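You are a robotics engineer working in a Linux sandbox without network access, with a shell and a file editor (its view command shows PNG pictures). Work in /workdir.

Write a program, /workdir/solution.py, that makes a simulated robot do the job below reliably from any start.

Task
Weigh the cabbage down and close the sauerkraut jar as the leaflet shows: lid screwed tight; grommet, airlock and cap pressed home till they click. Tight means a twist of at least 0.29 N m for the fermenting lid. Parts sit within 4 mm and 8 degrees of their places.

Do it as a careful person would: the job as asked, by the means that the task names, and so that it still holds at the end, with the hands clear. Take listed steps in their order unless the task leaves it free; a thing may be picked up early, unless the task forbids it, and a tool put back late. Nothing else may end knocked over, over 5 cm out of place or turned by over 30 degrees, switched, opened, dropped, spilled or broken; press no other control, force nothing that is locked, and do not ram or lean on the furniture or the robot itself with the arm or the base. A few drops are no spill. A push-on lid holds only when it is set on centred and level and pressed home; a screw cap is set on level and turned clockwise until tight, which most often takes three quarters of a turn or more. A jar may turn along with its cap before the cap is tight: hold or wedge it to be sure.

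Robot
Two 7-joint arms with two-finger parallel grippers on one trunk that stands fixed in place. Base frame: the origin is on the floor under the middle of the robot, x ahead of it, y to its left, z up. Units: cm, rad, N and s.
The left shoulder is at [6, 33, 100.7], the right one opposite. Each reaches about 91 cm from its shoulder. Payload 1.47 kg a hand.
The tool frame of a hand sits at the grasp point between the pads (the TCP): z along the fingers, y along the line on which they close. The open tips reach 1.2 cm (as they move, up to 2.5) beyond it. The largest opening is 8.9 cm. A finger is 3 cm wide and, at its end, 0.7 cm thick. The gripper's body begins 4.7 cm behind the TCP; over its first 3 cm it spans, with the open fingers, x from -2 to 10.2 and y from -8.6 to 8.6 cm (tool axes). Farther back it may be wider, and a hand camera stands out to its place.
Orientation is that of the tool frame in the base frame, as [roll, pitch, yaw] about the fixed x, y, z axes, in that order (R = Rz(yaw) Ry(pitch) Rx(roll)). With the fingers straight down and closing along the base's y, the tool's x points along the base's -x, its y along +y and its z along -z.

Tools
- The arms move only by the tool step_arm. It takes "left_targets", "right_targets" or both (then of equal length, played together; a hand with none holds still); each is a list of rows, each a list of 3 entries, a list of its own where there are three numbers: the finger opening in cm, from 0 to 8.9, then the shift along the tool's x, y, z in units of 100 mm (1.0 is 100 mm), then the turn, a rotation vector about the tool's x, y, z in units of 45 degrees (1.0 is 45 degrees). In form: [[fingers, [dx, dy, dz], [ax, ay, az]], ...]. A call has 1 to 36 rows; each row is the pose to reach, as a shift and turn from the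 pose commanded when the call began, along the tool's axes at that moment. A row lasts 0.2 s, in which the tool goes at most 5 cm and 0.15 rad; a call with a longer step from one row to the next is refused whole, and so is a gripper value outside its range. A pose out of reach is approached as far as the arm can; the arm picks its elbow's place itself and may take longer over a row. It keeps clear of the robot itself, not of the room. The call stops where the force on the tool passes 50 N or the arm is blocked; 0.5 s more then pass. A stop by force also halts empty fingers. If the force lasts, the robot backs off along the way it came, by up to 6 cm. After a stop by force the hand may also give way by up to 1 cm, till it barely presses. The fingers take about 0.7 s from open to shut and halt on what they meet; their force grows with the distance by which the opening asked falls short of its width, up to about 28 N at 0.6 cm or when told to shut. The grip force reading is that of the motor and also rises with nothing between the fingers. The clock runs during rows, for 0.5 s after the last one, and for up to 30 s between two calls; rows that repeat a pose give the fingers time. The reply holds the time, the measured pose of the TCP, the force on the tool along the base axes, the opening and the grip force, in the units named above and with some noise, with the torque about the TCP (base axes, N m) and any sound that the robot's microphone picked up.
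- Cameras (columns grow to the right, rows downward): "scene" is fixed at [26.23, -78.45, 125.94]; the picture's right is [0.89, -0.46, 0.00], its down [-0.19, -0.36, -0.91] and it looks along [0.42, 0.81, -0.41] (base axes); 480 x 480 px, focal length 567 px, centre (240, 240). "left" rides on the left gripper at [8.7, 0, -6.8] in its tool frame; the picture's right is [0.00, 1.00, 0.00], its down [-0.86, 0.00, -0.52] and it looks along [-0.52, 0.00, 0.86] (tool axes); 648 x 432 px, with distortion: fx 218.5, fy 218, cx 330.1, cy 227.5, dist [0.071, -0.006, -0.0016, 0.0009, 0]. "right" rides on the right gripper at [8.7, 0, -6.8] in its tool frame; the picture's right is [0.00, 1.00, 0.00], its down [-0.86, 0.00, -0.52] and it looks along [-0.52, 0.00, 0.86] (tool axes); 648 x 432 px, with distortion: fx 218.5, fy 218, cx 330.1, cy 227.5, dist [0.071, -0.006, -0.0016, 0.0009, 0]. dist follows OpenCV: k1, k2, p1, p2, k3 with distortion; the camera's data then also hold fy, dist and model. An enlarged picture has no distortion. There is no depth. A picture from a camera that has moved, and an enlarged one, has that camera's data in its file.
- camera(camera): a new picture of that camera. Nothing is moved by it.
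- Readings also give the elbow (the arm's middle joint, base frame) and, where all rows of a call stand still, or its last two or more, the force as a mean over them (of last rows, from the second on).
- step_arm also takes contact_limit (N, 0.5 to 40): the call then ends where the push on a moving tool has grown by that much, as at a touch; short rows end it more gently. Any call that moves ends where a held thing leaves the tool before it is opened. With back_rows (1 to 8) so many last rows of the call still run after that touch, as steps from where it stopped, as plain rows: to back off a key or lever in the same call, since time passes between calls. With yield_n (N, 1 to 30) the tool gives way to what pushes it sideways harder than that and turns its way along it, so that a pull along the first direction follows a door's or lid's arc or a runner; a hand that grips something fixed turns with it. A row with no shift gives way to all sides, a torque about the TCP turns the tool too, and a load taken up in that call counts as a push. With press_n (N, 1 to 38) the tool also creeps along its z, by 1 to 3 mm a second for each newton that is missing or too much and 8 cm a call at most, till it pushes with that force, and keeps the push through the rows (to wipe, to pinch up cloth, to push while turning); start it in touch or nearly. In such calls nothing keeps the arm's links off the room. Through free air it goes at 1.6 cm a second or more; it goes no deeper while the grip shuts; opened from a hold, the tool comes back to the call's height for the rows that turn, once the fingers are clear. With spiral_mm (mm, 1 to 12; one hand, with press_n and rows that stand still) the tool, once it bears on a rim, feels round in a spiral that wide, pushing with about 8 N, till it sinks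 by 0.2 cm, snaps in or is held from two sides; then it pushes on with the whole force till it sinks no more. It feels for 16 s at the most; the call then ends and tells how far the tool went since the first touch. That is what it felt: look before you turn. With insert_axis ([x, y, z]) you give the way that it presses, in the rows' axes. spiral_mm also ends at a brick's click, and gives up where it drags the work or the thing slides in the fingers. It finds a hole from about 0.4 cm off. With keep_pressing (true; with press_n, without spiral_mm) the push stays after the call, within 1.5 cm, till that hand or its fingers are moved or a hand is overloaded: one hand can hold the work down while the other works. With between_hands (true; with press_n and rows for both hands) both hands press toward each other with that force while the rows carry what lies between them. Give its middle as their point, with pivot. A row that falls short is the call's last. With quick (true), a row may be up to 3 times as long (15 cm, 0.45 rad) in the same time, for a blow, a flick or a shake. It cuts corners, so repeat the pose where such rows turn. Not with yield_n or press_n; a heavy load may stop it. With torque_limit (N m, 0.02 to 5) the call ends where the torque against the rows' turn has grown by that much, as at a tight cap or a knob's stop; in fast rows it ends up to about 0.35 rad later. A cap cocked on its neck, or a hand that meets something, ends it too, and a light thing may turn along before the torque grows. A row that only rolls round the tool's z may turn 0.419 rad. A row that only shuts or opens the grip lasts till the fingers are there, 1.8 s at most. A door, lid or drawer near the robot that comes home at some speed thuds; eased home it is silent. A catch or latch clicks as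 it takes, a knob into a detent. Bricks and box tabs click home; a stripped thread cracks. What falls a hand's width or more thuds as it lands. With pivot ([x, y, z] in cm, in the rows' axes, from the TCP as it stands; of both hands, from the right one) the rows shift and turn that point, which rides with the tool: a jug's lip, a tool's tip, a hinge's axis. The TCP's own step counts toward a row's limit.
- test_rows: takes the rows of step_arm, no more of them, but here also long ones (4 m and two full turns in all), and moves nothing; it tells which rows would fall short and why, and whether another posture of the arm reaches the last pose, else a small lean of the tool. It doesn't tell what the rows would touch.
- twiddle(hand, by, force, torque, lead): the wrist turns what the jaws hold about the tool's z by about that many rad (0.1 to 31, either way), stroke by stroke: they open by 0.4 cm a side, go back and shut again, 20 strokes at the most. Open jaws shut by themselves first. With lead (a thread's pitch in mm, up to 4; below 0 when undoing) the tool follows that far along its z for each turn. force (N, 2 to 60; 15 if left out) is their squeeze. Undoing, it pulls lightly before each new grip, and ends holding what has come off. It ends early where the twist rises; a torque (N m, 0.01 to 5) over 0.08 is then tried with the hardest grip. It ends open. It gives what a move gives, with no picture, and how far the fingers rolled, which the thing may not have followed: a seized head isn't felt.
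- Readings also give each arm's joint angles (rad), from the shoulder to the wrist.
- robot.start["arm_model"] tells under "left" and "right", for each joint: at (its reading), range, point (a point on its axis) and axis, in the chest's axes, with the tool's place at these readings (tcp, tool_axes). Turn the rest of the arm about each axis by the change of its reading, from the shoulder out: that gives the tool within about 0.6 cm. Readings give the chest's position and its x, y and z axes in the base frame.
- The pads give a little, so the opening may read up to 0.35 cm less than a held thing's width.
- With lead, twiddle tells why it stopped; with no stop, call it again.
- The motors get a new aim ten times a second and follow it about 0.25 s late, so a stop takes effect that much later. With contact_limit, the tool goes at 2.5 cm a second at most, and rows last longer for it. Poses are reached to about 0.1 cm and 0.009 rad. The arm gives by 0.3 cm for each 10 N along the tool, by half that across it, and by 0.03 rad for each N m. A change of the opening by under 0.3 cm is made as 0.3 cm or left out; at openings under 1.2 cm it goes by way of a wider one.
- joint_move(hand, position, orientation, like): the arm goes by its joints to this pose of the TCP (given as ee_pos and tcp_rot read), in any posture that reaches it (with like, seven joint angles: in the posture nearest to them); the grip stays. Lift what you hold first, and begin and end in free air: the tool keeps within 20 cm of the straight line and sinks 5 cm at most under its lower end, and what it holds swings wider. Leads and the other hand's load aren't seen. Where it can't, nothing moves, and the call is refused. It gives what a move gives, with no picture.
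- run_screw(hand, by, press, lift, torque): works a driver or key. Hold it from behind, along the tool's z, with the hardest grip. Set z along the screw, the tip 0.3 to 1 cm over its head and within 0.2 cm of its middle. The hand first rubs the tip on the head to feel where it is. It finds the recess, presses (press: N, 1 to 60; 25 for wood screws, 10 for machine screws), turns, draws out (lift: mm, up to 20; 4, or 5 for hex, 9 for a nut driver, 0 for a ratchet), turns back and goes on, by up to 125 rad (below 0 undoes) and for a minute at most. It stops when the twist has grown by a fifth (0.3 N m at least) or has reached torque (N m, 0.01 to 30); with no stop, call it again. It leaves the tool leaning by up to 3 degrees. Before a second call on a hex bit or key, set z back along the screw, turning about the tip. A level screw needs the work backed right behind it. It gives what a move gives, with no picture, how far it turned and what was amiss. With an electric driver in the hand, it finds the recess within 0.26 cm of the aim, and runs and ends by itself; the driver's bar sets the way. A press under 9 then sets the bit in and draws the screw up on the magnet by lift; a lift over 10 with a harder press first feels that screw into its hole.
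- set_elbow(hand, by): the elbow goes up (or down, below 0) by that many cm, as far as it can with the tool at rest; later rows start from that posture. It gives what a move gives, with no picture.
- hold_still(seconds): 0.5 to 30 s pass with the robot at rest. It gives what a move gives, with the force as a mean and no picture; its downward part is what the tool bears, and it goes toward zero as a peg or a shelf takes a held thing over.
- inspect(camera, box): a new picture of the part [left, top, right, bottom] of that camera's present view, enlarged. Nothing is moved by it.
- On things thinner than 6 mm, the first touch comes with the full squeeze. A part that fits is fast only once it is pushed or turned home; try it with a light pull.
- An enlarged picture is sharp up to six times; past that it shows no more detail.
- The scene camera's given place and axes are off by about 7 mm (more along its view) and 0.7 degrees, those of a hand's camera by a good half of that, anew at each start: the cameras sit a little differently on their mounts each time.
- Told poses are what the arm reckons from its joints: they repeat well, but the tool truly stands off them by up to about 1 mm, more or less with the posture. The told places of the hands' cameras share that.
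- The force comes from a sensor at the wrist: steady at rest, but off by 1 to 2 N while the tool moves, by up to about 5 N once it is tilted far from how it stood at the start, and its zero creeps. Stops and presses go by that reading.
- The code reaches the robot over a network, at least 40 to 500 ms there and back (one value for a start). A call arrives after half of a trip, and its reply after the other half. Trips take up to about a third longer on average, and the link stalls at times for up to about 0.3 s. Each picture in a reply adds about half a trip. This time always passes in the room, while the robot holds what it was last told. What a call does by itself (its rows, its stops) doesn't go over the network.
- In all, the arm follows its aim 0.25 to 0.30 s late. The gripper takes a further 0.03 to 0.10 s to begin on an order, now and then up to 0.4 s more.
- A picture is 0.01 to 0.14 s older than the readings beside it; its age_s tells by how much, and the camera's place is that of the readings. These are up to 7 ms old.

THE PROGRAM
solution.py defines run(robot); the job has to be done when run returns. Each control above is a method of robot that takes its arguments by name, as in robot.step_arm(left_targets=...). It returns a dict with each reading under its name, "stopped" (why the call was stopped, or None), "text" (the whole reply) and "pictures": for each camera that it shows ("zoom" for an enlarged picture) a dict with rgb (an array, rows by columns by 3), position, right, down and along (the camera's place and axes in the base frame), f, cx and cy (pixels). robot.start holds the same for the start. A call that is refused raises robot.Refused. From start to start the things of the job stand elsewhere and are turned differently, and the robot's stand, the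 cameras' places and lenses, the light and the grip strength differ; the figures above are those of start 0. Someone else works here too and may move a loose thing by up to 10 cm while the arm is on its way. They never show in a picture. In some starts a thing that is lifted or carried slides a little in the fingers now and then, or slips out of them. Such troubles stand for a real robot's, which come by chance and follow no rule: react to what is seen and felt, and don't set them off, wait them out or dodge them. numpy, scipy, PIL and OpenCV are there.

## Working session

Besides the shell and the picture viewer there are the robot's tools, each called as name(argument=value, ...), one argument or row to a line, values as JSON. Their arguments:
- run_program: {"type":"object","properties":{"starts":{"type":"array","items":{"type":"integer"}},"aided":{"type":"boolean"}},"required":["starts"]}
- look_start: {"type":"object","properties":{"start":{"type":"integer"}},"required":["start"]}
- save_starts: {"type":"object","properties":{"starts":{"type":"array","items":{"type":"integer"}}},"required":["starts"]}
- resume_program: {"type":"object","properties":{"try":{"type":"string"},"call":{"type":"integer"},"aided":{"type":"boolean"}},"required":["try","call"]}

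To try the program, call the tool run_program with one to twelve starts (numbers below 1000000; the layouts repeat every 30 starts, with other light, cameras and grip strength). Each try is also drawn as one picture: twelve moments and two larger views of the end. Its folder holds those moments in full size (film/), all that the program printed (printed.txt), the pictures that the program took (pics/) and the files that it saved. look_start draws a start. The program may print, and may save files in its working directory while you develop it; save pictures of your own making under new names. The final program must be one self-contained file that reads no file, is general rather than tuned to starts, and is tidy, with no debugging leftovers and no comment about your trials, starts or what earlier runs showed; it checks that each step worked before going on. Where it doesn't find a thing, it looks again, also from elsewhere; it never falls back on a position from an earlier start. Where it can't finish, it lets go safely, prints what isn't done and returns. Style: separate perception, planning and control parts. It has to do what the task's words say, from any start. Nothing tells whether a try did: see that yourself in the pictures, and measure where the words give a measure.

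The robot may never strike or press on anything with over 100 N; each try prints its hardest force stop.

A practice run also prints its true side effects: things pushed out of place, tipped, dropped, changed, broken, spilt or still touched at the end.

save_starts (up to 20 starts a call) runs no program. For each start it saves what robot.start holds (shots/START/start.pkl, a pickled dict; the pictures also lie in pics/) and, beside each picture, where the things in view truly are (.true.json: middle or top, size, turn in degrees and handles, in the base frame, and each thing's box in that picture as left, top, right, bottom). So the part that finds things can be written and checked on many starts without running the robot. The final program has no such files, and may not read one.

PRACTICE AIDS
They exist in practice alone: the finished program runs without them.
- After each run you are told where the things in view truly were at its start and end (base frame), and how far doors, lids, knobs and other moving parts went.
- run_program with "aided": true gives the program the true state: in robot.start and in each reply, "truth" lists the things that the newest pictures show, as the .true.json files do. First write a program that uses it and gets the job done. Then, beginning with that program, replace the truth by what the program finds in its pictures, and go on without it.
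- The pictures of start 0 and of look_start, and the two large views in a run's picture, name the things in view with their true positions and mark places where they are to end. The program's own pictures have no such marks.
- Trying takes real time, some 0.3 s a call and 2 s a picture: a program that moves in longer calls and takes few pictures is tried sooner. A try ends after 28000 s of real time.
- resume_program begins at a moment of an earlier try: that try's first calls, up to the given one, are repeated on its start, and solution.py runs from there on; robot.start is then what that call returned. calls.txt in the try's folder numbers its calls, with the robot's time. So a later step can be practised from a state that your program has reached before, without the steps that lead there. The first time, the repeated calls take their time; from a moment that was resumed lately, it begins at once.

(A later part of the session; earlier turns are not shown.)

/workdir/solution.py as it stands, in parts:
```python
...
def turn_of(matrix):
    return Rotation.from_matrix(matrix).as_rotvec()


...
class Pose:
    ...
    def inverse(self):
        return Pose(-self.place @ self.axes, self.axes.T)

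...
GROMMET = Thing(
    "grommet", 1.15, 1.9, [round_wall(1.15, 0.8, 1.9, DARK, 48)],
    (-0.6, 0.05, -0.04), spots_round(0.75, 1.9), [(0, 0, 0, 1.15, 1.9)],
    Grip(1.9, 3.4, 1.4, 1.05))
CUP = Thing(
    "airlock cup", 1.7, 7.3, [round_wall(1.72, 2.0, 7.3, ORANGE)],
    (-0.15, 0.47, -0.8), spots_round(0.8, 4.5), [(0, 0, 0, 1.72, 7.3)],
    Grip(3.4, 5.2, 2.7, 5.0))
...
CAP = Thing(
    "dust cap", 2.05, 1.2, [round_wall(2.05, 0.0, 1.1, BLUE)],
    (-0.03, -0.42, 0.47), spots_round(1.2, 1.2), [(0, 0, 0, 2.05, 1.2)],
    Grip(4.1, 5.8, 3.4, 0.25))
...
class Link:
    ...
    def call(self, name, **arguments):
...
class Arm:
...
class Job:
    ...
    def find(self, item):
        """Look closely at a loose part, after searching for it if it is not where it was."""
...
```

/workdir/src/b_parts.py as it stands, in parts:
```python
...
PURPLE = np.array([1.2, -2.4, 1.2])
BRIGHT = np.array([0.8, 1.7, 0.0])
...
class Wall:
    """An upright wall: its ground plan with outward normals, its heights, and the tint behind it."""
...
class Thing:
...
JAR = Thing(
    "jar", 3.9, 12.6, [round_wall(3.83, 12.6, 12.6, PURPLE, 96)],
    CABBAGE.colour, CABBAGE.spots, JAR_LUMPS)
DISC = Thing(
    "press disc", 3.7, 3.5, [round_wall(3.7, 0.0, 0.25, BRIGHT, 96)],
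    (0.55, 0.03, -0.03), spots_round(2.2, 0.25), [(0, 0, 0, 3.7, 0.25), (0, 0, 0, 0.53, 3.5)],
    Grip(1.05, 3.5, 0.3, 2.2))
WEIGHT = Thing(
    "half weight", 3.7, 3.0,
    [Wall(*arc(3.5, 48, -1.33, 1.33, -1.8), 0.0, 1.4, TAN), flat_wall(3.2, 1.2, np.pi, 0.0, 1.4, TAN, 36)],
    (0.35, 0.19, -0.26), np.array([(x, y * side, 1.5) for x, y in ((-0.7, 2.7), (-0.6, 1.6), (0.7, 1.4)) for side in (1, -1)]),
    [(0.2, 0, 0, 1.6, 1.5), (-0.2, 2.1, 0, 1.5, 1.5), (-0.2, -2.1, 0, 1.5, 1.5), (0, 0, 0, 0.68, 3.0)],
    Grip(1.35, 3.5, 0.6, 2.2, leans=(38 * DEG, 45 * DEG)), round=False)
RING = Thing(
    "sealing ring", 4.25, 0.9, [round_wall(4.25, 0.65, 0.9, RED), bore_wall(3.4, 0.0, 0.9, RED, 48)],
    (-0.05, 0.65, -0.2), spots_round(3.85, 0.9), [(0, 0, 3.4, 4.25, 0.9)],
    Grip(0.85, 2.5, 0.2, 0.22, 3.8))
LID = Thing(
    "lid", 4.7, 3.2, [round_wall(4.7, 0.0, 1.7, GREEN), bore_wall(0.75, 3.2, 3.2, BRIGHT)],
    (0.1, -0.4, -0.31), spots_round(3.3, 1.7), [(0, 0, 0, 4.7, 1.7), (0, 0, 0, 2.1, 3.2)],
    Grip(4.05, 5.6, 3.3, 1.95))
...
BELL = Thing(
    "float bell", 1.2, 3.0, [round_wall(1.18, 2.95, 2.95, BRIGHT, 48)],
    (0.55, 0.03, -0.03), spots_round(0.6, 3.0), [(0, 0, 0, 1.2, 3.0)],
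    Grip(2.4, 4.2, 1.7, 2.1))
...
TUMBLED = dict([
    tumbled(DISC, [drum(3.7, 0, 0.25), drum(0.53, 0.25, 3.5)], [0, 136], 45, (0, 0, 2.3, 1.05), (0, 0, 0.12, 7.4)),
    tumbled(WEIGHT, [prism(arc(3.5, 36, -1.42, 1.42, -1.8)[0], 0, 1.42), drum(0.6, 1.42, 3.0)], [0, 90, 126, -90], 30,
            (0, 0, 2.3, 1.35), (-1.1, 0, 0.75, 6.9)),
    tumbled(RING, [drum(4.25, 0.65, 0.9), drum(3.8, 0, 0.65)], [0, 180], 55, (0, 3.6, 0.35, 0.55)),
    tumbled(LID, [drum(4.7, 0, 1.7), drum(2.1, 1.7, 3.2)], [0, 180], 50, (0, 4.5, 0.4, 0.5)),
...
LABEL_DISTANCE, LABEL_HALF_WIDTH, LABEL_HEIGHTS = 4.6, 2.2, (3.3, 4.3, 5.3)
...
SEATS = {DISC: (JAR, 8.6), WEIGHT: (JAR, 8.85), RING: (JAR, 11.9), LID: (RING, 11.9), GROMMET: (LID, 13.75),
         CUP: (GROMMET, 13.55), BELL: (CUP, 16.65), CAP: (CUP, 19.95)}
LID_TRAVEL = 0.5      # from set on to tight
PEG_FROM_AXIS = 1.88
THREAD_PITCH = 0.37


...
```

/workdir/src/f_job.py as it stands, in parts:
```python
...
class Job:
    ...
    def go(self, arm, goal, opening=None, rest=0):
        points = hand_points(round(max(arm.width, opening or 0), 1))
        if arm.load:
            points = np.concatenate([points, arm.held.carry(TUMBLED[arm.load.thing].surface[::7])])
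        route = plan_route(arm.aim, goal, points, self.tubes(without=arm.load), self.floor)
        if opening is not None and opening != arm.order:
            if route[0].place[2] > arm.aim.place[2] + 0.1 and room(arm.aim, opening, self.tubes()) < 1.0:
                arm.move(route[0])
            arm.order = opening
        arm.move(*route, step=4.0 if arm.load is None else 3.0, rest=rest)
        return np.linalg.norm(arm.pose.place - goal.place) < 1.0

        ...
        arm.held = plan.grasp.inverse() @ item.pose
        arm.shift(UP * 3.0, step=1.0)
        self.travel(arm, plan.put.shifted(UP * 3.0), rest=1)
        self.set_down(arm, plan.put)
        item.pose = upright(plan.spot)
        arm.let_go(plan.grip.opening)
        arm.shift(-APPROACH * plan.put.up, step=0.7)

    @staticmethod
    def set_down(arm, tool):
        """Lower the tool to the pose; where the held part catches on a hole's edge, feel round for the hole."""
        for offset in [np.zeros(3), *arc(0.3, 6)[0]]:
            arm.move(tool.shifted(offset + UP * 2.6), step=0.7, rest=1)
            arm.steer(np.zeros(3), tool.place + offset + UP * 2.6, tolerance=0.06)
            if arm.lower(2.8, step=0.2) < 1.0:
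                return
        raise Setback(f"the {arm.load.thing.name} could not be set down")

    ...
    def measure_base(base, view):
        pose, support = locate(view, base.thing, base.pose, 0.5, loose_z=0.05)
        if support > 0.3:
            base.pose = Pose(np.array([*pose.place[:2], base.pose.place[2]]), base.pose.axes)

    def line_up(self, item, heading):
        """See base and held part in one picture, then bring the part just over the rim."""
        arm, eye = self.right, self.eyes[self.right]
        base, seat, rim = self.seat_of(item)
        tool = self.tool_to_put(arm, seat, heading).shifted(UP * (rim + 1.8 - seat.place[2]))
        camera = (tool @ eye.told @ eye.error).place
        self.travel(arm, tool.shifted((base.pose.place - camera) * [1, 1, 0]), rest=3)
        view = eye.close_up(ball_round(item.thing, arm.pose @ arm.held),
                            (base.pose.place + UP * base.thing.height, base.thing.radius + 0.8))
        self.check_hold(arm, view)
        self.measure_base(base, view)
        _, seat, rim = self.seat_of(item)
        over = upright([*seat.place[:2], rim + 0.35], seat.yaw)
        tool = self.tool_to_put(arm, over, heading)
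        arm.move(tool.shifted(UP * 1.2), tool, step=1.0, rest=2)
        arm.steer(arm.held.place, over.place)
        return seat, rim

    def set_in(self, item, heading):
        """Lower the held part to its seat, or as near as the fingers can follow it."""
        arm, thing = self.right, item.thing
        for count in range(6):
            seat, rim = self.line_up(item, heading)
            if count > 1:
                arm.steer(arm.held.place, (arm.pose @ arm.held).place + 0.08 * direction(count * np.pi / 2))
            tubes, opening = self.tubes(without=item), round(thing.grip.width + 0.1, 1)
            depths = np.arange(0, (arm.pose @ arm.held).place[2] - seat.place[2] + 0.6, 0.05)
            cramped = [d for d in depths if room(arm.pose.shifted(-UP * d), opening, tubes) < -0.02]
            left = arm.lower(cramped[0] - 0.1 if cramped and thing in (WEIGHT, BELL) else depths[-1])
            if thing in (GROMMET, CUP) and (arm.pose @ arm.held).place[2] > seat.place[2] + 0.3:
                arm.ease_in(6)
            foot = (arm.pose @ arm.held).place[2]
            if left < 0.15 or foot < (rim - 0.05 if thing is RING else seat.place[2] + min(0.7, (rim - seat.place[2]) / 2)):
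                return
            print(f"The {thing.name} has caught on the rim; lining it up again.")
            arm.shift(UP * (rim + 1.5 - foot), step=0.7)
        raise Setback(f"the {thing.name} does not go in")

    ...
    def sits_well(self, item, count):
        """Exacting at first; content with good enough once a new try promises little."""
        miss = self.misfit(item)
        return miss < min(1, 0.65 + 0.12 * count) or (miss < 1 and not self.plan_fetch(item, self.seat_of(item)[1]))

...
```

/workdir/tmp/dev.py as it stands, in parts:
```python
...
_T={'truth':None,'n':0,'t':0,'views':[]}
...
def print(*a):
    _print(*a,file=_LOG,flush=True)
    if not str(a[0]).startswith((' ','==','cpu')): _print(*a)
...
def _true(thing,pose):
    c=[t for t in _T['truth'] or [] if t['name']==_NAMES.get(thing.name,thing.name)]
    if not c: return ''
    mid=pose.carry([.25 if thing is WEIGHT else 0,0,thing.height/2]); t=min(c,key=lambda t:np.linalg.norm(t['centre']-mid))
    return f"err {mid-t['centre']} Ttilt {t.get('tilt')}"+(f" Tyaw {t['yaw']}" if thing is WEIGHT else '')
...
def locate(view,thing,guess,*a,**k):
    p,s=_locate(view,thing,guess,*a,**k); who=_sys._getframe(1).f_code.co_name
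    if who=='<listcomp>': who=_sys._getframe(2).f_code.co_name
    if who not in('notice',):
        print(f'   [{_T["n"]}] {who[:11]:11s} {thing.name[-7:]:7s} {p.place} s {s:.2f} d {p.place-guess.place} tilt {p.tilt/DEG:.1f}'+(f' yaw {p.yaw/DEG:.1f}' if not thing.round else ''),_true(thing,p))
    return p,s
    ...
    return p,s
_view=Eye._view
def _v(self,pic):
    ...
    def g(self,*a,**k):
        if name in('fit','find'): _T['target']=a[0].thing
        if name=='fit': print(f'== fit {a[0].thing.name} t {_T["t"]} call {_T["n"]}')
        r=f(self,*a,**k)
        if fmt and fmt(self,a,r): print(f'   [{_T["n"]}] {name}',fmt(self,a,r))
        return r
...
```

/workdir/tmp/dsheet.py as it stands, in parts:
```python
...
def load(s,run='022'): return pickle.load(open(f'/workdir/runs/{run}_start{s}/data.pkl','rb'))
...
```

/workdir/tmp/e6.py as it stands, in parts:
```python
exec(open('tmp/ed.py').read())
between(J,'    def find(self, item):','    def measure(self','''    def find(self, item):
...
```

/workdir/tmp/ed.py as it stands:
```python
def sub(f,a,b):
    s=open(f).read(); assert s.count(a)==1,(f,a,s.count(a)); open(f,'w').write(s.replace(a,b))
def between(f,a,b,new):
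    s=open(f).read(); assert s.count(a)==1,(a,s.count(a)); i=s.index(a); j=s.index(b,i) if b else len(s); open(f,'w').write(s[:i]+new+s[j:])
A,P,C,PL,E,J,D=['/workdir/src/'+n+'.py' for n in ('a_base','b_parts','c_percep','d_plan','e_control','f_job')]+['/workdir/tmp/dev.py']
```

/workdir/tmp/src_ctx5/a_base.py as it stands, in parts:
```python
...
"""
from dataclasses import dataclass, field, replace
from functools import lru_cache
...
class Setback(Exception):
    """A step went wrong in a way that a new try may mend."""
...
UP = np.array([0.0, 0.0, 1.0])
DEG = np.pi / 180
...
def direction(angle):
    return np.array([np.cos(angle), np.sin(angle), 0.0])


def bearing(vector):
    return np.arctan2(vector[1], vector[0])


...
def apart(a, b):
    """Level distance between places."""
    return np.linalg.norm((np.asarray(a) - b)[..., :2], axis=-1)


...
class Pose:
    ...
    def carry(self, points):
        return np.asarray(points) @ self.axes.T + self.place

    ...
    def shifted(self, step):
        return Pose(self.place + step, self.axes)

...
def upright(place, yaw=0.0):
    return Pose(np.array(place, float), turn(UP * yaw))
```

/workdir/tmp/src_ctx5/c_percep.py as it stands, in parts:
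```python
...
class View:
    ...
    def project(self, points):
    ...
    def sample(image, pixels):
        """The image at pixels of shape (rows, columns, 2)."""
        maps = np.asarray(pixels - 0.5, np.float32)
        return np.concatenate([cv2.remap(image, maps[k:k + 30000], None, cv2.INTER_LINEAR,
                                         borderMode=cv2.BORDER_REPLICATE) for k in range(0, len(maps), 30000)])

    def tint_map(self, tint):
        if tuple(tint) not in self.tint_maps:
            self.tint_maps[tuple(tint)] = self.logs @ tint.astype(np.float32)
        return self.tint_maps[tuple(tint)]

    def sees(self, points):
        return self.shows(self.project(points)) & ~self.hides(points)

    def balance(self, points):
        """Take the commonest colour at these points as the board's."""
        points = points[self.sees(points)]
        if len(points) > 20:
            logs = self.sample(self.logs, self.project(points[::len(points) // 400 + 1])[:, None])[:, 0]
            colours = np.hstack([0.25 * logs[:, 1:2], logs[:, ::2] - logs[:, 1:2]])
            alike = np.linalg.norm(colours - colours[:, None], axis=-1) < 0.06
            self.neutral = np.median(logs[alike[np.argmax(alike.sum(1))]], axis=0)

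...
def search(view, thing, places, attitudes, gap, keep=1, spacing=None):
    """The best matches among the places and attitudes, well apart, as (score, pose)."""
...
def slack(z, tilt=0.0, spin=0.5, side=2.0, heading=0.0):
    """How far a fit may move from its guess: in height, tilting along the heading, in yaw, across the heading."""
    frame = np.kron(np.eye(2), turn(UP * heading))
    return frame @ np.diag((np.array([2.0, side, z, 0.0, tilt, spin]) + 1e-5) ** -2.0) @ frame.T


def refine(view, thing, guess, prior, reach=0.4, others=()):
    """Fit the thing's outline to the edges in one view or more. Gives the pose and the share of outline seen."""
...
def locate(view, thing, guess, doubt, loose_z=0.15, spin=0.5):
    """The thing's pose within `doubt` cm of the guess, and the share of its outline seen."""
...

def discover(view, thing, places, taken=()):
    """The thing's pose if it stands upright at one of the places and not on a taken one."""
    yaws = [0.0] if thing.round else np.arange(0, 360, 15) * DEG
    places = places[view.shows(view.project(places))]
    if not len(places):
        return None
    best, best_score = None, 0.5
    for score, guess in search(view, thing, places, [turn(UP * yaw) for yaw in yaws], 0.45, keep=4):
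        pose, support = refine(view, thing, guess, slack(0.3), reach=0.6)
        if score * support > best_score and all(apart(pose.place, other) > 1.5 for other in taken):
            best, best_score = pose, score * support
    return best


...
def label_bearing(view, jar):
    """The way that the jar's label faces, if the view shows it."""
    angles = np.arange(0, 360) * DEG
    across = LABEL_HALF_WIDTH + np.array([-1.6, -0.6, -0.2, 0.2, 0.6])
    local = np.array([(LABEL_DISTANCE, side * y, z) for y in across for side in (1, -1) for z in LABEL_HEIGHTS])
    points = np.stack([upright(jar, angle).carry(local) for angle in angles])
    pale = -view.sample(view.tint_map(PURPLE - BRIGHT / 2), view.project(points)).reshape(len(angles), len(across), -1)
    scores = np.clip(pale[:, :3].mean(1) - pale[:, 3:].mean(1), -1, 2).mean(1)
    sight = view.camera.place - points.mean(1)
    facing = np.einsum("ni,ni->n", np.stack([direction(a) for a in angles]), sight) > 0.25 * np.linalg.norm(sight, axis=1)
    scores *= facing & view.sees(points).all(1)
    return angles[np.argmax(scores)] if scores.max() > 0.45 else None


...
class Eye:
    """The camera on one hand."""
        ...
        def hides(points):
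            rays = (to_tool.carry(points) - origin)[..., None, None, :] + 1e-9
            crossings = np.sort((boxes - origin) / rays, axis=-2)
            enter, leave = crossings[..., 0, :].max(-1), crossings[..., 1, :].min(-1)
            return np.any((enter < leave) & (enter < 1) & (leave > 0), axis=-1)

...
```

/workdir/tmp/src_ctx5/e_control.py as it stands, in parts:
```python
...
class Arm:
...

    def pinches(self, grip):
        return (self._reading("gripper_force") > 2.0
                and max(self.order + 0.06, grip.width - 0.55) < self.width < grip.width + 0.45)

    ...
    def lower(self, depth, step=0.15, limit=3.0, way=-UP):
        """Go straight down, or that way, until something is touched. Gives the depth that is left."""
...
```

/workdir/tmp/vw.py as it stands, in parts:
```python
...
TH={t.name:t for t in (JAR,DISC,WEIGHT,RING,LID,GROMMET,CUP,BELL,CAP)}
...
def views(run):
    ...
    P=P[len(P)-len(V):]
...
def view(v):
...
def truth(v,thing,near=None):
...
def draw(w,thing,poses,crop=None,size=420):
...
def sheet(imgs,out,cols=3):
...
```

```bash
cd /workdir; cat > tmp/t30.py <<'E'
exec(open('/workdir/tmp/vw.py').read())
im=[]
V=views('047_start41'); v=V[122]; w=view(v)
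j=truth(v,JAR); j.place[2]-=.29
p,s=locate(w,JAR,upright([81.61,-9.11,74.71]),0.5,loose_z=.05)
im.append(draw(w,JAR,[p,j],crop=5,size=450))
V=views('047_start36'); 
for n in (101,): 
    v=V[n]; w=view(v); im.append(draw(w,JAR,[truth(v,JAR)],crop=0.5,size=450))
ks=[k for k in V if k>101]; print(ks)
v=V[ks[-1]]; w=view(v); im.append(draw(w,JAR,[upright([81.5,-9,75])],crop=0.5,size=450))
sheet(im,'tmp/o.png')
for s in (30,35,33):
    print('##',s); last=None
    for n,v in views(f'047_start{s}').items():
        t={}
        for x in v['truth'] or []:
            if x['name'] in('press disc','half weight','sauerkraut jar') and x['centre'][2]>80 and x['centre'][2]<86: t[x['name'][:5]+('' if x['name']!='half weight' else '+-'[x['centre'][1]<-9])]=(*x['centre'][:2],x['yaw'])
        if len(t)==4 and t!=last: print(n,v['who'],dict(sorted(t.items()))); last=t
E
python3 tmp/t30.py
```

```text
[103, 105, 107, 109, 111, 113]
## 30
104 look_at_jar {'half +': (81.7, -7.0, 89.0), 'half -': (81.5, -11.1, -91.0), 'press': (81.5, -9.0, -89.0), 'sauer': (81.5, -9.1, -89.0)}
127 look_at_jar {'half +': (81.7, -7.0, 89.0), 'half -': (81.5, -11.1, -91.0), 'press': (81.5, -9.0, -89.0), 'sauer': (81.5, -9.1, -90.0)}
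208 look_at_jar {'half +': (82.0, -7.0, 85.0), 'half -': (81.5, -11.1, -95.0), 'press': (81.7, -9.0, -93.0), 'sauer': (81.5, -9.0, -94.0)}
## 35
104 look_at_jar {'half +': (81.7, -6.9, 87.0), 'half -': (81.3, -11.1, -93.0), 'press': (81.4, -9.0, -90.0), 'sauer': (81.5, -9.0, -90.0)}
129 look_at_jar {'half +': (81.6, -6.9, 87.0), 'half -': (81.3, -11.1, -93.0), 'press': (81.4, -9.0, -90.0), 'sauer': (81.5, -9.0, -90.0)}
152 look_at_jar {'half +': (81.5, -6.8, 88.0), 'half -': (81.2, -11.1, -93.0), 'press': (81.3, -8.9, -90.0), 'sauer': (81.4, -9.0, -90.0)}
209 look_at_jar {'half +': (81.7, -6.8, 85.0), 'half -': (81.1, -11.1, -96.0), 'press': (81.4, -8.9, -93.0), 'sauer': (81.5, -9.0, -94.0)}
## 33
112 look_at_jar {'half +': (81.6, -6.9, 88.0), 'half -': (81.4, -11.2, -90.0), 'press': (81.5, -9.0, -89.0), 'sauer': (81.5, -9.1, -89.0)}
146 line_up {'half +': (81.6, -7.0, 88.0), 'half -': (81.4, -11.3, -90.0), 'press': (81.5, -9.1, -89.0), 'sauer': (81.5, -9.1, -89.0)}
298 look_at_jar {'half +': (81.7, -6.9, 84.0), 'half -': (81.3, -11.3, -95.0), 'press': (81.5, -9.1, -94.0), 'sauer': (81.5, -9.0, -94.0)}
```

View /workdir/tmp/o.png

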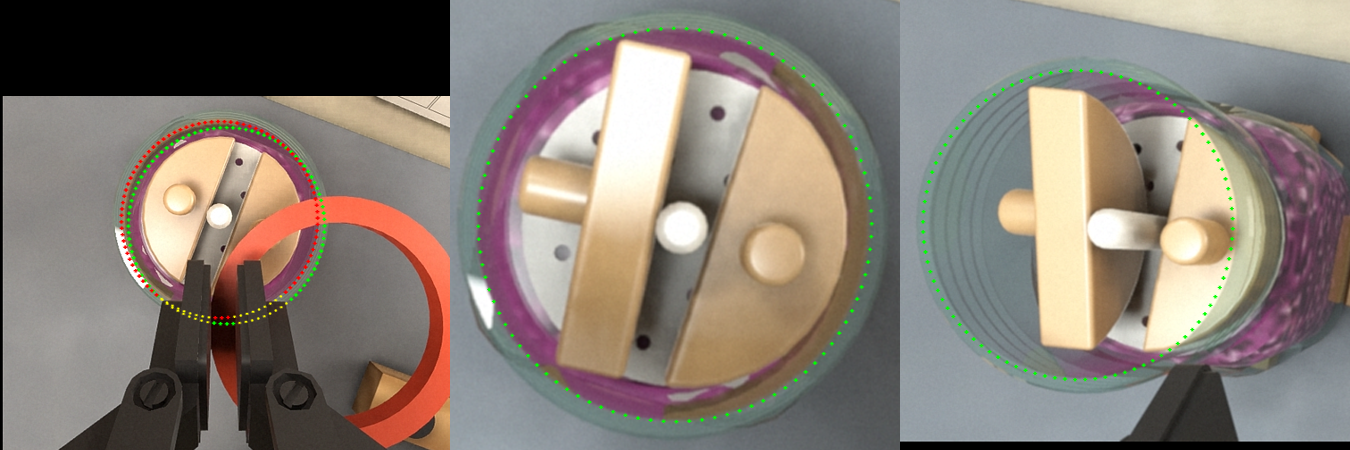

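```bash
cd /workdir; cat > tmp/t31.py <<'E'
exec(open('/workdir/tmp/vw.py').read())
import collections,copy,re
def covered(view,points):
    hull=cv2.convexHull(np.float32(view.project(points))); w=copy.copy(view); h=view.hides
    w.hides=lambda p: h(p)|np.array([cv2.pointPolygonTest(hull,q,True)>-4 for q in view.project(p).tolist()])
    return w
R=collections.defaultdict(list); rng=np.random.default_rng(0)
for d in sorted(glob.glob('/workdir/runs/04[57]*')):
    V=views(os.path.basename(d)); L=open(d+'/log.txt').read()
    dz=float(re.search(r'read_label \(array\(\[ *\S+ +\S+ +(\S+?) *\]',L)[1])-75
    seen=set()
    for n,v in V.items():
        if v['who']!='line_up': continue
        th=TH[v['held'][0]]
        if th in seen or th not in(RING,LID,DISC,WEIGHT): continue
        seen.add(th)
        base=SEATS[th][0]; w=view(v); t=truth(v,base)
        if t is None: continue
        t=upright(t.place+UP*dz); held=Pose(*v['tool'])@Pose(*v['held'][1:])
        m=re.search(rf'\[{n}\] measure_bas .*?\[(.*?)\] s \S+ d \[(.*?)\]',L); g=upright(np.array(m[1].split(),float)-np.array(m[2].split(),float))
        wm=covered(w,held.carry(TUMBLED[th].surface))
        for k,f in dict(old=lambda:locate(w,base,g,.5,.05),mask=lambda:locate(wm,base,g,.5,.05),near=lambda:refine(wm,base,g,slack(.05),.15),near25=lambda:refine(wm,base,g,slack(.05),.25)).items():
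            p,s=f(); R[th.name,k].append((s,apart(p.place,t.place),apart(p.place,g.place)))
for k,v in R.items():
    v=np.array(v); print(k,len(v),'support',np.quantile(v[:,0],[0,.2,.5,1]).round(2),'err',np.quantile(v[:,1],[.5,.9,1]).round(2),'move',np.quantile(v[:,2],[.5,.9,1]).round(2))
E
python3 tmp/t31.py; sed -n '/== fit lid/,/== fit grommet/p' runs/047_start30/log.txt | sed 's/  */ /g' | cut -c1-130 | grep -v CONTACT
```

```text
== fit lid t 247.3 call 127
 [130] measure lid [ 62.54 -19.82 74.86] s 1.00 d [ 0.03 -0. -0.06] tilt 0.0 err [ 0.04 -0.02 -0.14] Ttilt 0
 [134] pick_up lid [ 62.62 -19.76 74.88] s 0.91 d [ 0.08 0.06 -0.04] tilt 0.0 err [ 0.12 0.04 -0.12] Ttilt 0
 [136] pick_up h 20->20 lean 31 goal [81.62 -8.95 86.71] merit 6.4 w 4.05 f 27.0 q [ 0.27 -0.18 -0.02]
 [138] HELD lid [ 77.84 -10.15 89.34] s 0.88 d [-0.02 -0.01 -0.03] tilt 0.1 err [ 0.14 0.05 -0.16] Ttilt 0
 [138] measure_bas ng ring [81.6 -8.95 86.72] s 0.47 d [-0.03 -0. 0. ] tilt 0.0 err [ 0.1 0.05 -0.13] Ttilt 0
 [146] lower left 0.63 foot [81.59 -9. 86.79]
 [150] misfit lid [81.57 -9.02 86.71] s 1.00 d [-0.03 -0.07 -0. ] tilt 0.0 err [ 0.07 0.08 -0.19] Ttilt 0
 h 15 z 91.51 Tz 0.05 F [-1.3 0. 3.5] w 4.07
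 h -22 z 91.48 Tz 0.06 F [-1.9 -0.6 3.6] w 4.07
 h 15 z 91.41 Tz 0.04 F [-0.2 1.2 3.6] w 3.96
 h -22 z 91.35 Tz 0.08 F [-0.6 0.3 4.2] w 3.96
 h 15 z 91.34 Tz 0.07 F [-3.3 0.2 4. ] w 4.07
 h -22 z 91.29 Tz 0.06 F [-3.4 0. 4. ] w 4.07
 h 15 z 91.23 Tz 0.04 F [-2.4 -0.3 3.6] w 4.07
 h -22 z 91.19 Tz 0.03 F [-2.8 0. 3.8] w 4.07
 h 15 z 91.21 Tz 0.06 F [-3.4 -0.4 3.4] w 3.96
 h -22 z 91.16 Tz 0.05 F [-4.9 -0.5 5.1] w 3.96
 h 15 z 91.05 Tz 0.05 F [-2.8 0.2 3.7] w 4.07
 [197] ['stopped in row 7 (right hand): the torque grew by the amount asked'] z 91.03
 h -3 z 91.03 Tz -0.07 F [-0.9 -0.4 0.8] w 4.07
 h -5 z 91.03 Tz 0.21 F [-0.3 -1.1 0.5] w 4.07
 h -6 z 91.03 Tz 0.38 F [ 0. -1.9 0.3] w 4.07
 h -7 z 91.03 Tz 0.49 F [ 1.4 -1.2 0.3] w 4.07
 h -7 z 91.03 Tz 0.4 F [ 2.1 -0.8 0.4] w 4.07
 h -8 z 91.03 Tz 0.5 F [ 0.4 -1.6 0.3] w 4.07
 h -8 z 91.03 Tz 0.17 F [ 0.9 -0.6 0.3] w 4.07
 [208] tighten_lid lid [81.59 -9. 86.21] s 1.00 d [ 0.02 0.02 -0.03] tilt 0.0 err [ 0.09 0. -0.19] Ttilt 0
The lid is tight; it bore 0.47 N m.
== fit grommet t 388.9 call 208Traceback (most recent call last):
  File "/workdir/tmp/t31.py", line 10, in <module>
    dz=float(re.search(r'read_label \(array\(\[ *\S+ +\S+ +(\S+?) *\]',L)[1])-75
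             ~~~~~~~~~~~~~~~~~~~~~~~~~~~~~~~~~~~~~~~~~~~~~~~~~~~~~~~~~~~~^^^
TypeError: 'NoneType' object is not subscriptable
```

```bash
cd /workdir; grep -h read_label runs/04[57]*/log.txt | sed 's/np.float64//; s/.*array//' | tr '\n' ' '; sed -i "s/    dz=float(re.search.*/    dz=float(re.search(r'read_label \\\\(array\\\\(\\\\[(.*?)\\\\]',L)[1].split(',')[2])-75/" tmp/t31.py; python3 tmp/t31.py
```

```text
([81.46, -9.  , 74.83]), (-178.00000000000003), 1722) ([81.59, -8.98, 74.79]), (178.0), 1736) ([81.57, -8.99, 74.81]), (179.0), 1732) ([81.58, -9.03, 75.13]), (180.0), 1783) ([81.44, -9.04, 74.6 ]), (-179.0), 1657) ([81.45, -9.08, 74.67]), (179.0), 1737) ([81.49, -9.04, 74.88]), (-178.00000000000003), 1730) ([81.59, -8.97, 75.07]), (177.0), 1739) ([81.55, -9.02, 74.9 ]), (180.0), 1734) ([81.53, -9.01, 75.03]), (-178.00000000000003), 1700) ([81.58, -9.03, 75.18]), (180.0), 1749) ([81.48, -9.03, 75.02]), (-177.00000000000003), 1690) ([81.51, -8.97, 74.99]), (180.0), 1656) ([81.62, -9.02, 74.72]), (180.0), 1761) ('press disc', 'old') 14 support [0.76 0.77 0.79 0.8 ] err [0.05 0.08 0.12] move [0.03 0.05 0.06]
('press disc', 'mask') 14 support [1. 1. 1. 1.] err [0.05 0.09 0.12] move [0.03 0.05 0.06]
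('press disc', 'near') 14 support [1. 1. 1. 1.] err [0.05 0.09 0.12] move [0.03 0.05 0.06]
('press disc', 'near25') 14 support [1. 1. 1. 1.] err [0.05 0.09 0.12] move [0.03 0.05 0.06]
('half weight', 'old') 14 support [0.9  0.9  0.92 0.92] err [0.07 0.09 0.1 ] move [0.04 0.08 0.08]
('half weight', 'mask') 14 support [0.98 0.99 1.   1.  ] err [0.07 0.09 0.1 ] move [0.04 0.08 0.08]
('half weight', 'near') 14 support [0.98 0.99 1.   1.  ] err [0.07 0.09 0.1 ] move [0.04 0.08 0.08]
('half weight', 'near25') 14 support [0.98 0.99 1.   1.  ] err [0.07 0.09 0.1 ] move [0.04 0.08 0.08]
('sealing ring', 'old') 13 support [0.38 0.48 0.56 0.85] err [0.08 0.35 0.48] move [0.06 0.38 0.43]
('sealing ring', 'mask') 13 support [0.53 0.61 0.76 1.  ] err [0.08 0.27 0.35] move [0.06 0.27 0.4 ]
('sealing ring', 'near') 13 support [0.32 0.56 0.76 1.  ] err [0.08 0.1  0.11] move [0.04 0.07 0.11]
('sealing ring', 'near25') 13 support [0.32 0.56 0.76 1.  ] err [0.08 0.11 0.11] move [0.04 0.07 0.11]
('lid', 'old') 13 support [0.46 0.48 0.49 0.54] err [0.06 0.1  0.11] move [0.02 0.04 0.04]
('lid', 'mask') 13 support [0.75 0.79 0.84 0.93] err [0.06 0.1  0.11] move [0.03 0.04 0.04]
('lid', 'near') 13 support [0.75 0.8  0.84 0.93] err [0.06 0.1  0.11] move [0.03 0.04 0.04]
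('lid', 'near25') 13 support [0.75 0.79 0.84 0.93] err [0.06 0.1  0.11] move [0.03 0.04 0.04]
```

```bash
cd /workdir; python3 - <<'E'
import glob,re,numpy as np,collections
S=collections.defaultdict(list)
for f in glob.glob('runs/04[57]*/log.txt'):
    part=None
    for l in open(f):
        if l.startswith('== fit'): part=l[7:].split(' t ')[0]
        m=re.search(r'lower left (\S+) foot \[(.*?)\]',l)
        if m and float(m[2].split()[2])>80: S[part].append(float(m[1]))
for k,v in S.items(): print(k,np.sort(v)[[0,1,2,len(v)//2,-3,-2,-1]])
E
cat > tmp/t32.py <<'E'
exec(open('/workdir/tmp/vw.py').read())
import re
def lb(view, jar,mode):
    angles = np.arange(0, 360) * DEG
    across = LABEL_HALF_WIDTH + np.array([-1.6, -0.6, -0.2, 0.2, 0.6])
    local = np.array([(LABEL_DISTANCE, side * y, z) for y in across for side in (1, -1) for z in LABEL_HEIGHTS])
    points = np.stack([upright(jar, angle).carry(local) for angle in angles])
    pale = -view.sample(view.tint_map(PURPLE - BRIGHT / 2), view.project(points)).reshape(len(angles), len(across), -1)
    scores = np.clip(pale[:, :3].mean(1) - pale[:, 3:].mean(1), -1, 2).mean(1)
    sight = view.camera.place - points.mean(1)
    facing = np.einsum("ni,ni->n", np.stack([direction(a) for a in angles]), sight) > 0.25 * np.linalg.norm(sight, axis=1)
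    scores *= facing & view.sees(points).all(1)
    w=np.maximum(0,scores-mode*scores.max()); return bearing(w@np.stack([direction(a) for a in angles]))/DEG%360,scores
im=[]
for d in sorted(glob.glob('/workdir/runs/04[57]*')):
    V=views(os.path.basename(d)); L=open(d+'/log.txt').read()
    m=re.search(r'\[(\d+)\] read_label \(array\(\[(.*?)\]',L); jar=np.array(m[2].split(','),float); w=view(V[int(m[1])])
    LB=Thing('l',2,2,[Wall(np.array([(4.6,s*2.2,z) for s in(1,-1) for z in np.linspace(3,5.6,12)]),np.array([(0,s,0) for s in(1,-1) for z in range(12)],float),0,0,BRIGHT/2-PURPLE)],None,None,[],round=False)
    print(d[-2:],(jar-[81.5,-9,75]).round(2),[round(lb(w,jar,k)[0],1) for k in(.999,.9,.8,.6)],'true jar',round(lb(w,np.array([81.5,-9,jar[2]]),.8)[0],1),lb(w,jar,.8)[1][172:189:2].round(2))
    if d[-2:] in('35','39','30'):
        img=np.clip(w.rgb-12,0,255).astype(np.uint8).copy()
        for p in w.project(upright(jar,np.pi).carry(LB.walls[0].points)): cv2.circle(img,(int(p[0]),int(p[1])),1,(0,255,0),-1)
        c=w.project(jar+UP*4.3-[4.6,0,0]).astype(int); im.append(cv2.resize(img[c[1]-75:c[1]+75,c[0]-100:c[0]+100],(440,330)))
sheet(im,'tmp/o.png')
E
python3 tmp/t32.py
```

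```text
press disc [0.48 0.49 0.51 0.55 0.61 0.63 0.73]
half weight [-0.07 -0.07 -0.05  0.    0.09  0.14  0.17]
sealing ring [0.34 0.53 0.55 1.16 1.43 1.45 1.47]
lid [0.5  0.51 0.52 0.58 0.62 0.63 0.66]
grommet [0.5  0.55 0.56 0.63 0.74 0.75 0.83]
airlock cup [0.53 0.53 0.55 0.61 0.73 0.74 0.78]
float bell [-0.06 -0.02 -0.02  0.    0.06  0.08  0.08]
dust cap [0.56 0.57 0.57 0.64 0.67 0.71 0.73]
12 [-0.04  0.   -0.17] [np.float64(182.0), np.float64(180.9), np.float64(181.0), np.float64(180.9)] true jar 180.8 [0.3  0.36 0.84 1.2  1.62 1.66 1.16 0.98 0.72]
14 [ 0.09  0.02 -0.21] [np.float64(178.0), np.float64(178.0), np.float64(178.5), np.float64(178.5)] true jar 179.3 [0.05 0.71 0.76 1.19 0.98 0.67 0.73 0.55 0.12]
30 [ 0.07  0.01 -0.19] [np.float64(179.0), np.float64(179.7), np.float64(179.6), np.float64(179.6)] true jar 180.0 [0.22 0.67 1.06 1.42 1.58 1.25 0.98 0.88 0.4 ]
31 [ 0.08 -0.03  0.13] [np.float64(181.9), np.float64(180.5), np.float64(180.4), np.float64(180.3)] true jar 181.2 [0.37 0.58 1.03 1.39 1.67 1.67 1.07 1.   0.72]
32 [-0.06 -0.04 -0.4 ] [np.float64(180.0), np.float64(180.2), np.float64(180.2), np.float64(180.1)] true jar 180.4 [0.39 0.63 1.09 1.4  1.66 1.54 1.04 0.97 0.68]
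33 [-0.05 -0.08 -0.33] [np.float64(179.0), np.float64(179.8), np.float64(179.6), np.float64(179.7)] true jar 180.5 [0.39 0.73 1.11 1.48 1.6  1.3  1.02 0.93 0.56]
34 [-0.01 -0.04 -0.12] [np.float64(182.0), np.float64(181.4), np.float64(181.2), np.float64(181.5)] true jar 181.6 [0.39 0.48 0.74 1.04 1.51 1.61 1.16 1.06 0.71]
35 [0.09 0.03 0.07] [np.float64(177.6), np.float64(177.5), np.float64(177.8), np.float64(177.9)] true jar 178.5 [0.33 0.87 0.86 1.26 0.95 0.79 0.72 0.34 0.06]
36 [ 0.05 -0.02 -0.1 ] [np.float64(180.0), np.float64(180.2), np.float64(180.4), np.float64(180.4)] true jar 180.9 [0.24 0.49 1.01 1.28 1.61 1.48 1.06 0.97 0.62]
37 [ 0.03 -0.01  0.03] [np.float64(182.0), np.float64(180.9), np.float64(180.9), np.float64(181.0)] true jar 181.2 [0.33 0.43 0.8  1.18 1.59 1.65 1.13 1.02 0.77]
38 [ 0.08 -0.03  0.18] [np.float64(180.0), np.float64(180.0), np.float64(180.1), np.float64(180.0)] true jar 180.9 [0.32 0.6  1.04 1.4  1.62 1.46 1.02 0.95 0.6 ]
39 [-0.02 -0.03  0.02] [np.float64(183.0), np.float64(182.0), np.float64(182.0), np.float64(182.2)] true jar 182.2 [0.32 0.46 0.7  0.87 1.49 1.58 1.46 1.04 0.95]
40 [ 0.01  0.03 -0.01] [np.float64(180.0), np.float64(180.0), np.float64(180.1), np.float64(180.0)] true jar 179.8 [0.3  0.58 1.06 1.39 1.63 1.48 1.03 0.94 0.54]
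41 [ 0.12 -0.02 -0.28] [np.float64(179.0), np.float64(179.9), np.float64(179.9), np.float64(179.8)] true jar 180.8 [0.25 0.65 1.07 1.42 1.58 1.38 0.98 0.88 0.5 ]
```

```bash
cd /workdir; python3 - <<'E'
exec(open('tmp/ed.py').read())
sub(C,"    return angles[np.argmax(scores)] if scores.max() > 0.45 else None",
"""    if scores.max() < 0.45:
        return None
    return bearing(np.maximum(0, scores - 0.8 * scores.max()) @ normals)""")
sub(C,'''    facing = np.einsum("ni,ni->n", np.stack([direction(a) for a in angles]), sight) > 0.25''','''    normals = np.stack([direction(angle) for angle in angles])
    facing = np.einsum("ni,ni->n", normals, sight) > 0.25''')
sub(C,'''    def balance(self, points):''','''    def behind(self, cover):
        """This view, but with all that lies behind the outline round these points taken as hidden."""
        outline, view = cv2.convexHull(np.float32(self.project(cover))), copy(self)
        view.hides = lambda points: self.hides(points) | np.array(
            [cv2.pointPolygonTest(outline, pixel, True) > -4 for pixel in self.project(points).tolist()])
        return view

    def balance(self, points):''')
sub(A,"from dataclasses import","from copy import copy\nfrom dataclasses import")
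sub(C,'''def discover(view, thing, places, taken=()):''','''def locate_again(view, thing, known):
    """The pose of a thing that has hardly moved, unless it shows far better a little way off."""
    near, off = refine(view, thing, known, slack(0.05), 0.25), locate(view, thing, known, 0.8, loose_z=0.05)
    pose, support = off if off[1] > max(0.85, near[1] + 0.2) else near
    return Pose(np.array([*pose.place[:2], known.place[2]]), known.axes) if support > 0.45 else known


def discover(view, thing, places, taken=()):''')
between(J,"    @staticmethod\n    def measure_base","    def line_up","")
sub(J,"        self.measure_base(base, view)\n","        base.pose = locate_again(view.behind(arm.load_points(arm.pose)), base.thing, base.pose)\n")
sub(J,"points = np.concatenate([points, arm.held.carry(TUMBLED[arm.load.thing].surface[::7])])","points = np.concatenate([points, arm.load_points(Pose(np.zeros(3)))[::7]])")
sub(E,"    def pinches(self, grip):",'''    def load_points(self, tool):
        """Points on the held part with the tool at this pose."""
        return (tool @ self.held).carry(TUMBLED[self.load.thing].surface)

    def pinches(self, grip):''')
sub(P,"PEG_FROM_AXIS = 1.88\n","PEG_FROM_AXIS = 1.8\nSTEM_CLEARANCE = 0.07  # a weight goes down this much farther out, to pass the disc's stem\n")
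sub(J,"        over = upright([*seat.place[:2], rim + 0.35], seat.yaw)\n","""        over = upright([*seat.place[:2], rim + 0.35], seat.yaw)
        if item.thing is WEIGHT:
            over = over.shifted(STEM_CLEARANCE * direction(seat.yaw))
""")
sub(J,'''            left = arm.lower(cramped[0] - 0.1 if cramped and thing in (WEIGHT, BELL) else depths[-1])
''','''            stops_short = bool(cramped) and thing in (WEIGHT, BELL)
            left = arm.lower(cramped[0] - 0.1 if stops_short else depths[-1])
            if left < 0.05 and not stops_short:
                raise Setback(f"there is nothing under the {thing.name}")
''')
sub(J,"miss < min(1, 0.65 + 0.12 * count)","miss < min(1, 0.7 + 0.15 * count)")
sub(D,"_view=Eye._view",'''_la=locate_again
def locate_again(view,thing,known):
    p=_la(view,thing,known); print(f'   [{_T["n"]}] measure_bas {thing.name[-7:]:7s} {p.place} s {0 if p is known else 1:.2f} d {p.place-known.place} tilt 0',_true(thing,p)); return p
_view=Eye._view''')
sub(D,"who not in('notice',)","who not in('notice','locate_again')")
E
cat tmp/x_drop.py | head -40; cat tmp/mk.sh; grep -n "PEG_FROM_AXIS" src/*.py
```

```text
def _shots(s,item):
    arm,eye=s.right,s.eyes[s.right]
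    s.survey(LOOKOUTS[0])
    c=[t for t in _T['truth'] if t['name']==_NAMES.get(item.thing.name,item.thing.name)]
    if not c: _print(item.thing.name,'not in view'); item.pose=None; return
    t=min(c,key=lambda t:apart(np.array(t['centre']),item.pose.place)); mid=np.array(t['centre'])
    _print(item.thing.name,t['centre'],'yaw',t['yaw'],'tilt',t['tilt'],'call',_T['n'])
    item.pose=upright([*mid[:2],s.floor]); out=arm.reach.outward(mid)
    for off in ([0,0,0],[-11,0,-3],[-4,10,-3]):
        try:
            s.hover_over(arm,mid+turn(UP*out)@off,17); eye.close_up((mid,item.thing.radius+3))
        except Setback as e: _print(e)
def _drop(s,item,at,lean,roll,h):
    arm=s.right; s.find(item)
    tr=plan_transfer(arm.reach,item.thing,item.pose,upright(item.pose.place+12*UP,item.pose.yaw),s.tubes(without=item),0.3)
    s.pick_up(arm,item,tr)
    at=np.array([*at,s.floor+h]); out=arm.reach.outward(at)-(115*DEG if lean<0 else 0)
    s.travel(arm,Pose(at+6*UP,tool_axes(out,lean*DEG)))
    if roll: arm.move(Pose(at+6*UP,tool_axes(out,lean*DEG)@turn(UP*roll*DEG)),swing=.14)
    arm.move(Pose(at,arm.aim.axes))
    item.pose=arm.pose@arm.held; arm.let_go(8.0); arm.shift(-6*arm.aim.axes[:,2]+4*UP)
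    if roll: arm.move(Pose(arm.aim.place+5*UP,tool_axes(out,lean*DEG)),swing=.14)
    item.pose=upright([*item.pose.place[:2],s.floor]); s.racks.pop(item,None) if 0 else None
    _shots(s,item)
def _do(s):
    _load(s)
    _drop(s,s.bell,(69,-13),-40,0,8)
    _drop(s,s.grommet,(70,-2),-40,0,8)
    _drop(s,s.cup,(72,4),31,0,14)
    _drop(s,s.cap,(67,-30),75,150,13)
    _drop(s,s.lid,(62,-20),80,160,14)
    _drop(s,s.ring,(62,-8),80,160,14)
    _drop(s,s.disc,(62,3),80,160,14)
    _save(s,'mess')
Job.do=_do
#!/bin/bash
cd /workdir; cat src/[a-f]_*.py > solution.py
[ -n "$1" ] && cat tmp/$1.py >> solution.py
python3 -m py_compile solution.py && wc -l solution.py
src/b_parts.py:236:PEG_FROM_AXIS = 1.8
src/f_job.py:479:            seat = upright(seat.place + PEG_FROM_AXIS * direction(yaw), yaw)
```

```bash
cd /workdir; cat > tmp/x_slip.py <<'E'

# ---- practice only: drop drill ----
_S={'rng':None,'left':None,'done':set(),'item':None}
_play2=Arm.play
def _slip(self,poses,**o):
    if _S['rng'] is None:
        seed=int(abs(sum(self.link.start['right_ee_pos']))*1000)+_SEED; _S['rng']=np.random.default_rng(seed)
        _S['want']=_WANT(_S['rng']); print('   drill',[t.name for t in _S['want']])
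    it=self.load
    if it is None or self.held is None or o or it.fallen or it.thing not in _S['want'] or it in _S['done']: return _play2(self,poses,**o)
    if _S['item'] is not it: _S['item']=it; _S['left']=int(_S['rng'].integers(3,_ROWS))
    k=_S['left']
    if k>=len(poses): _S['left']-=len(poses); return _play2(self,poses,**o)
    _S['done'].add(it); poses=list(poses[:k+2]); poses+=[poses[-1]]*(k+4-len(poses)); back=self.aim.inverse()
    rows=[[float(self.order if j<k else min(8.9,self.grip.width+1.0)),(back.carry(p.place)/10).tolist(),(turn_of(back.axes@p.axes)/(45*DEG)).tolist()] for j,p in enumerate(poses)]
    self.link.call('step_arm',right_targets=rows); self.aim=self.pose
    print(f'   [{_T["n"]}] DRILL drop {it.thing.name} at {(self.pose@self.held).place}')
    self.link.call('step_arm',right_targets=[[float(self.order),[0,0,0],[0,0,0]]]*4)
    raise Setback(f"the {it.thing.name} slipped out of the fingers")
Arm.play=_slip
_SEED=0; _ROWS=32
def _WANT(r):
    return [t for t in (DISC,WEIGHT,RING,LID,GROMMET,CUP,BELL,CAP) if r.random()<(.25 if t is WEIGHT else .5)]
E
cat > tmp/an2.py <<'E'
"""what followed each drop"""
import sys,glob,re
for d in sorted(glob.glob(f'/workdir/runs/{sys.argv[1]}*')):
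    L=open(d+'/log.txt').read().split('\n'); out=[]; on=False
    for l in L:
        if 'DRILL' in l or 'left the tool' in l: on=True; out.append('\n  '+re.sub(r' +',' ',l).strip()[:70]+':')
        elif l.startswith('== fit'): on=False
        elif l.startswith(('Not fin','The hand could','Traceback')): out.append('\n  !! '+l[:l.find('Not fitted')])
        elif on:
            if 'STUDY' in l: out.append(' S(%s sc%s T%s)'%(re.search(r'mid (\[.*?\] tilt \S+)',l)[1].replace('  ',' '),re.search(r'score (\S+)',l)[1],(re.search(r'Ttilt (\S+)',l) or [0,'?'])[1]))
            elif ' TIP ' in l: out.append(' TIP'+re.search(r' (\d+->\d+)',l)[1])
            elif 'pick_up h' in l: out.append(' pick')
            elif l.startswith('Trying') and 'slipped' not in l: out.append(' {'+l[14:44]+'}')
            elif l.startswith('The') and 'lid is tight' not in l and 'closed' not in l: out.append(' {'+('caught' if 'caught' in l else 'nosit')+'}')
            elif 'UNWIND' in l: out.append(' U')
            elif 'REFUSED' in l or 'leant' in l: out.append(' REF/LEANT')
    print('##',d.split('/')[-1],''.join(out))
E
tmp/mk.sh dev; cat tmp/x_slip.py >> solution.py; python3 -m py_compile solution.py
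```

```text
2076 solution.py
```

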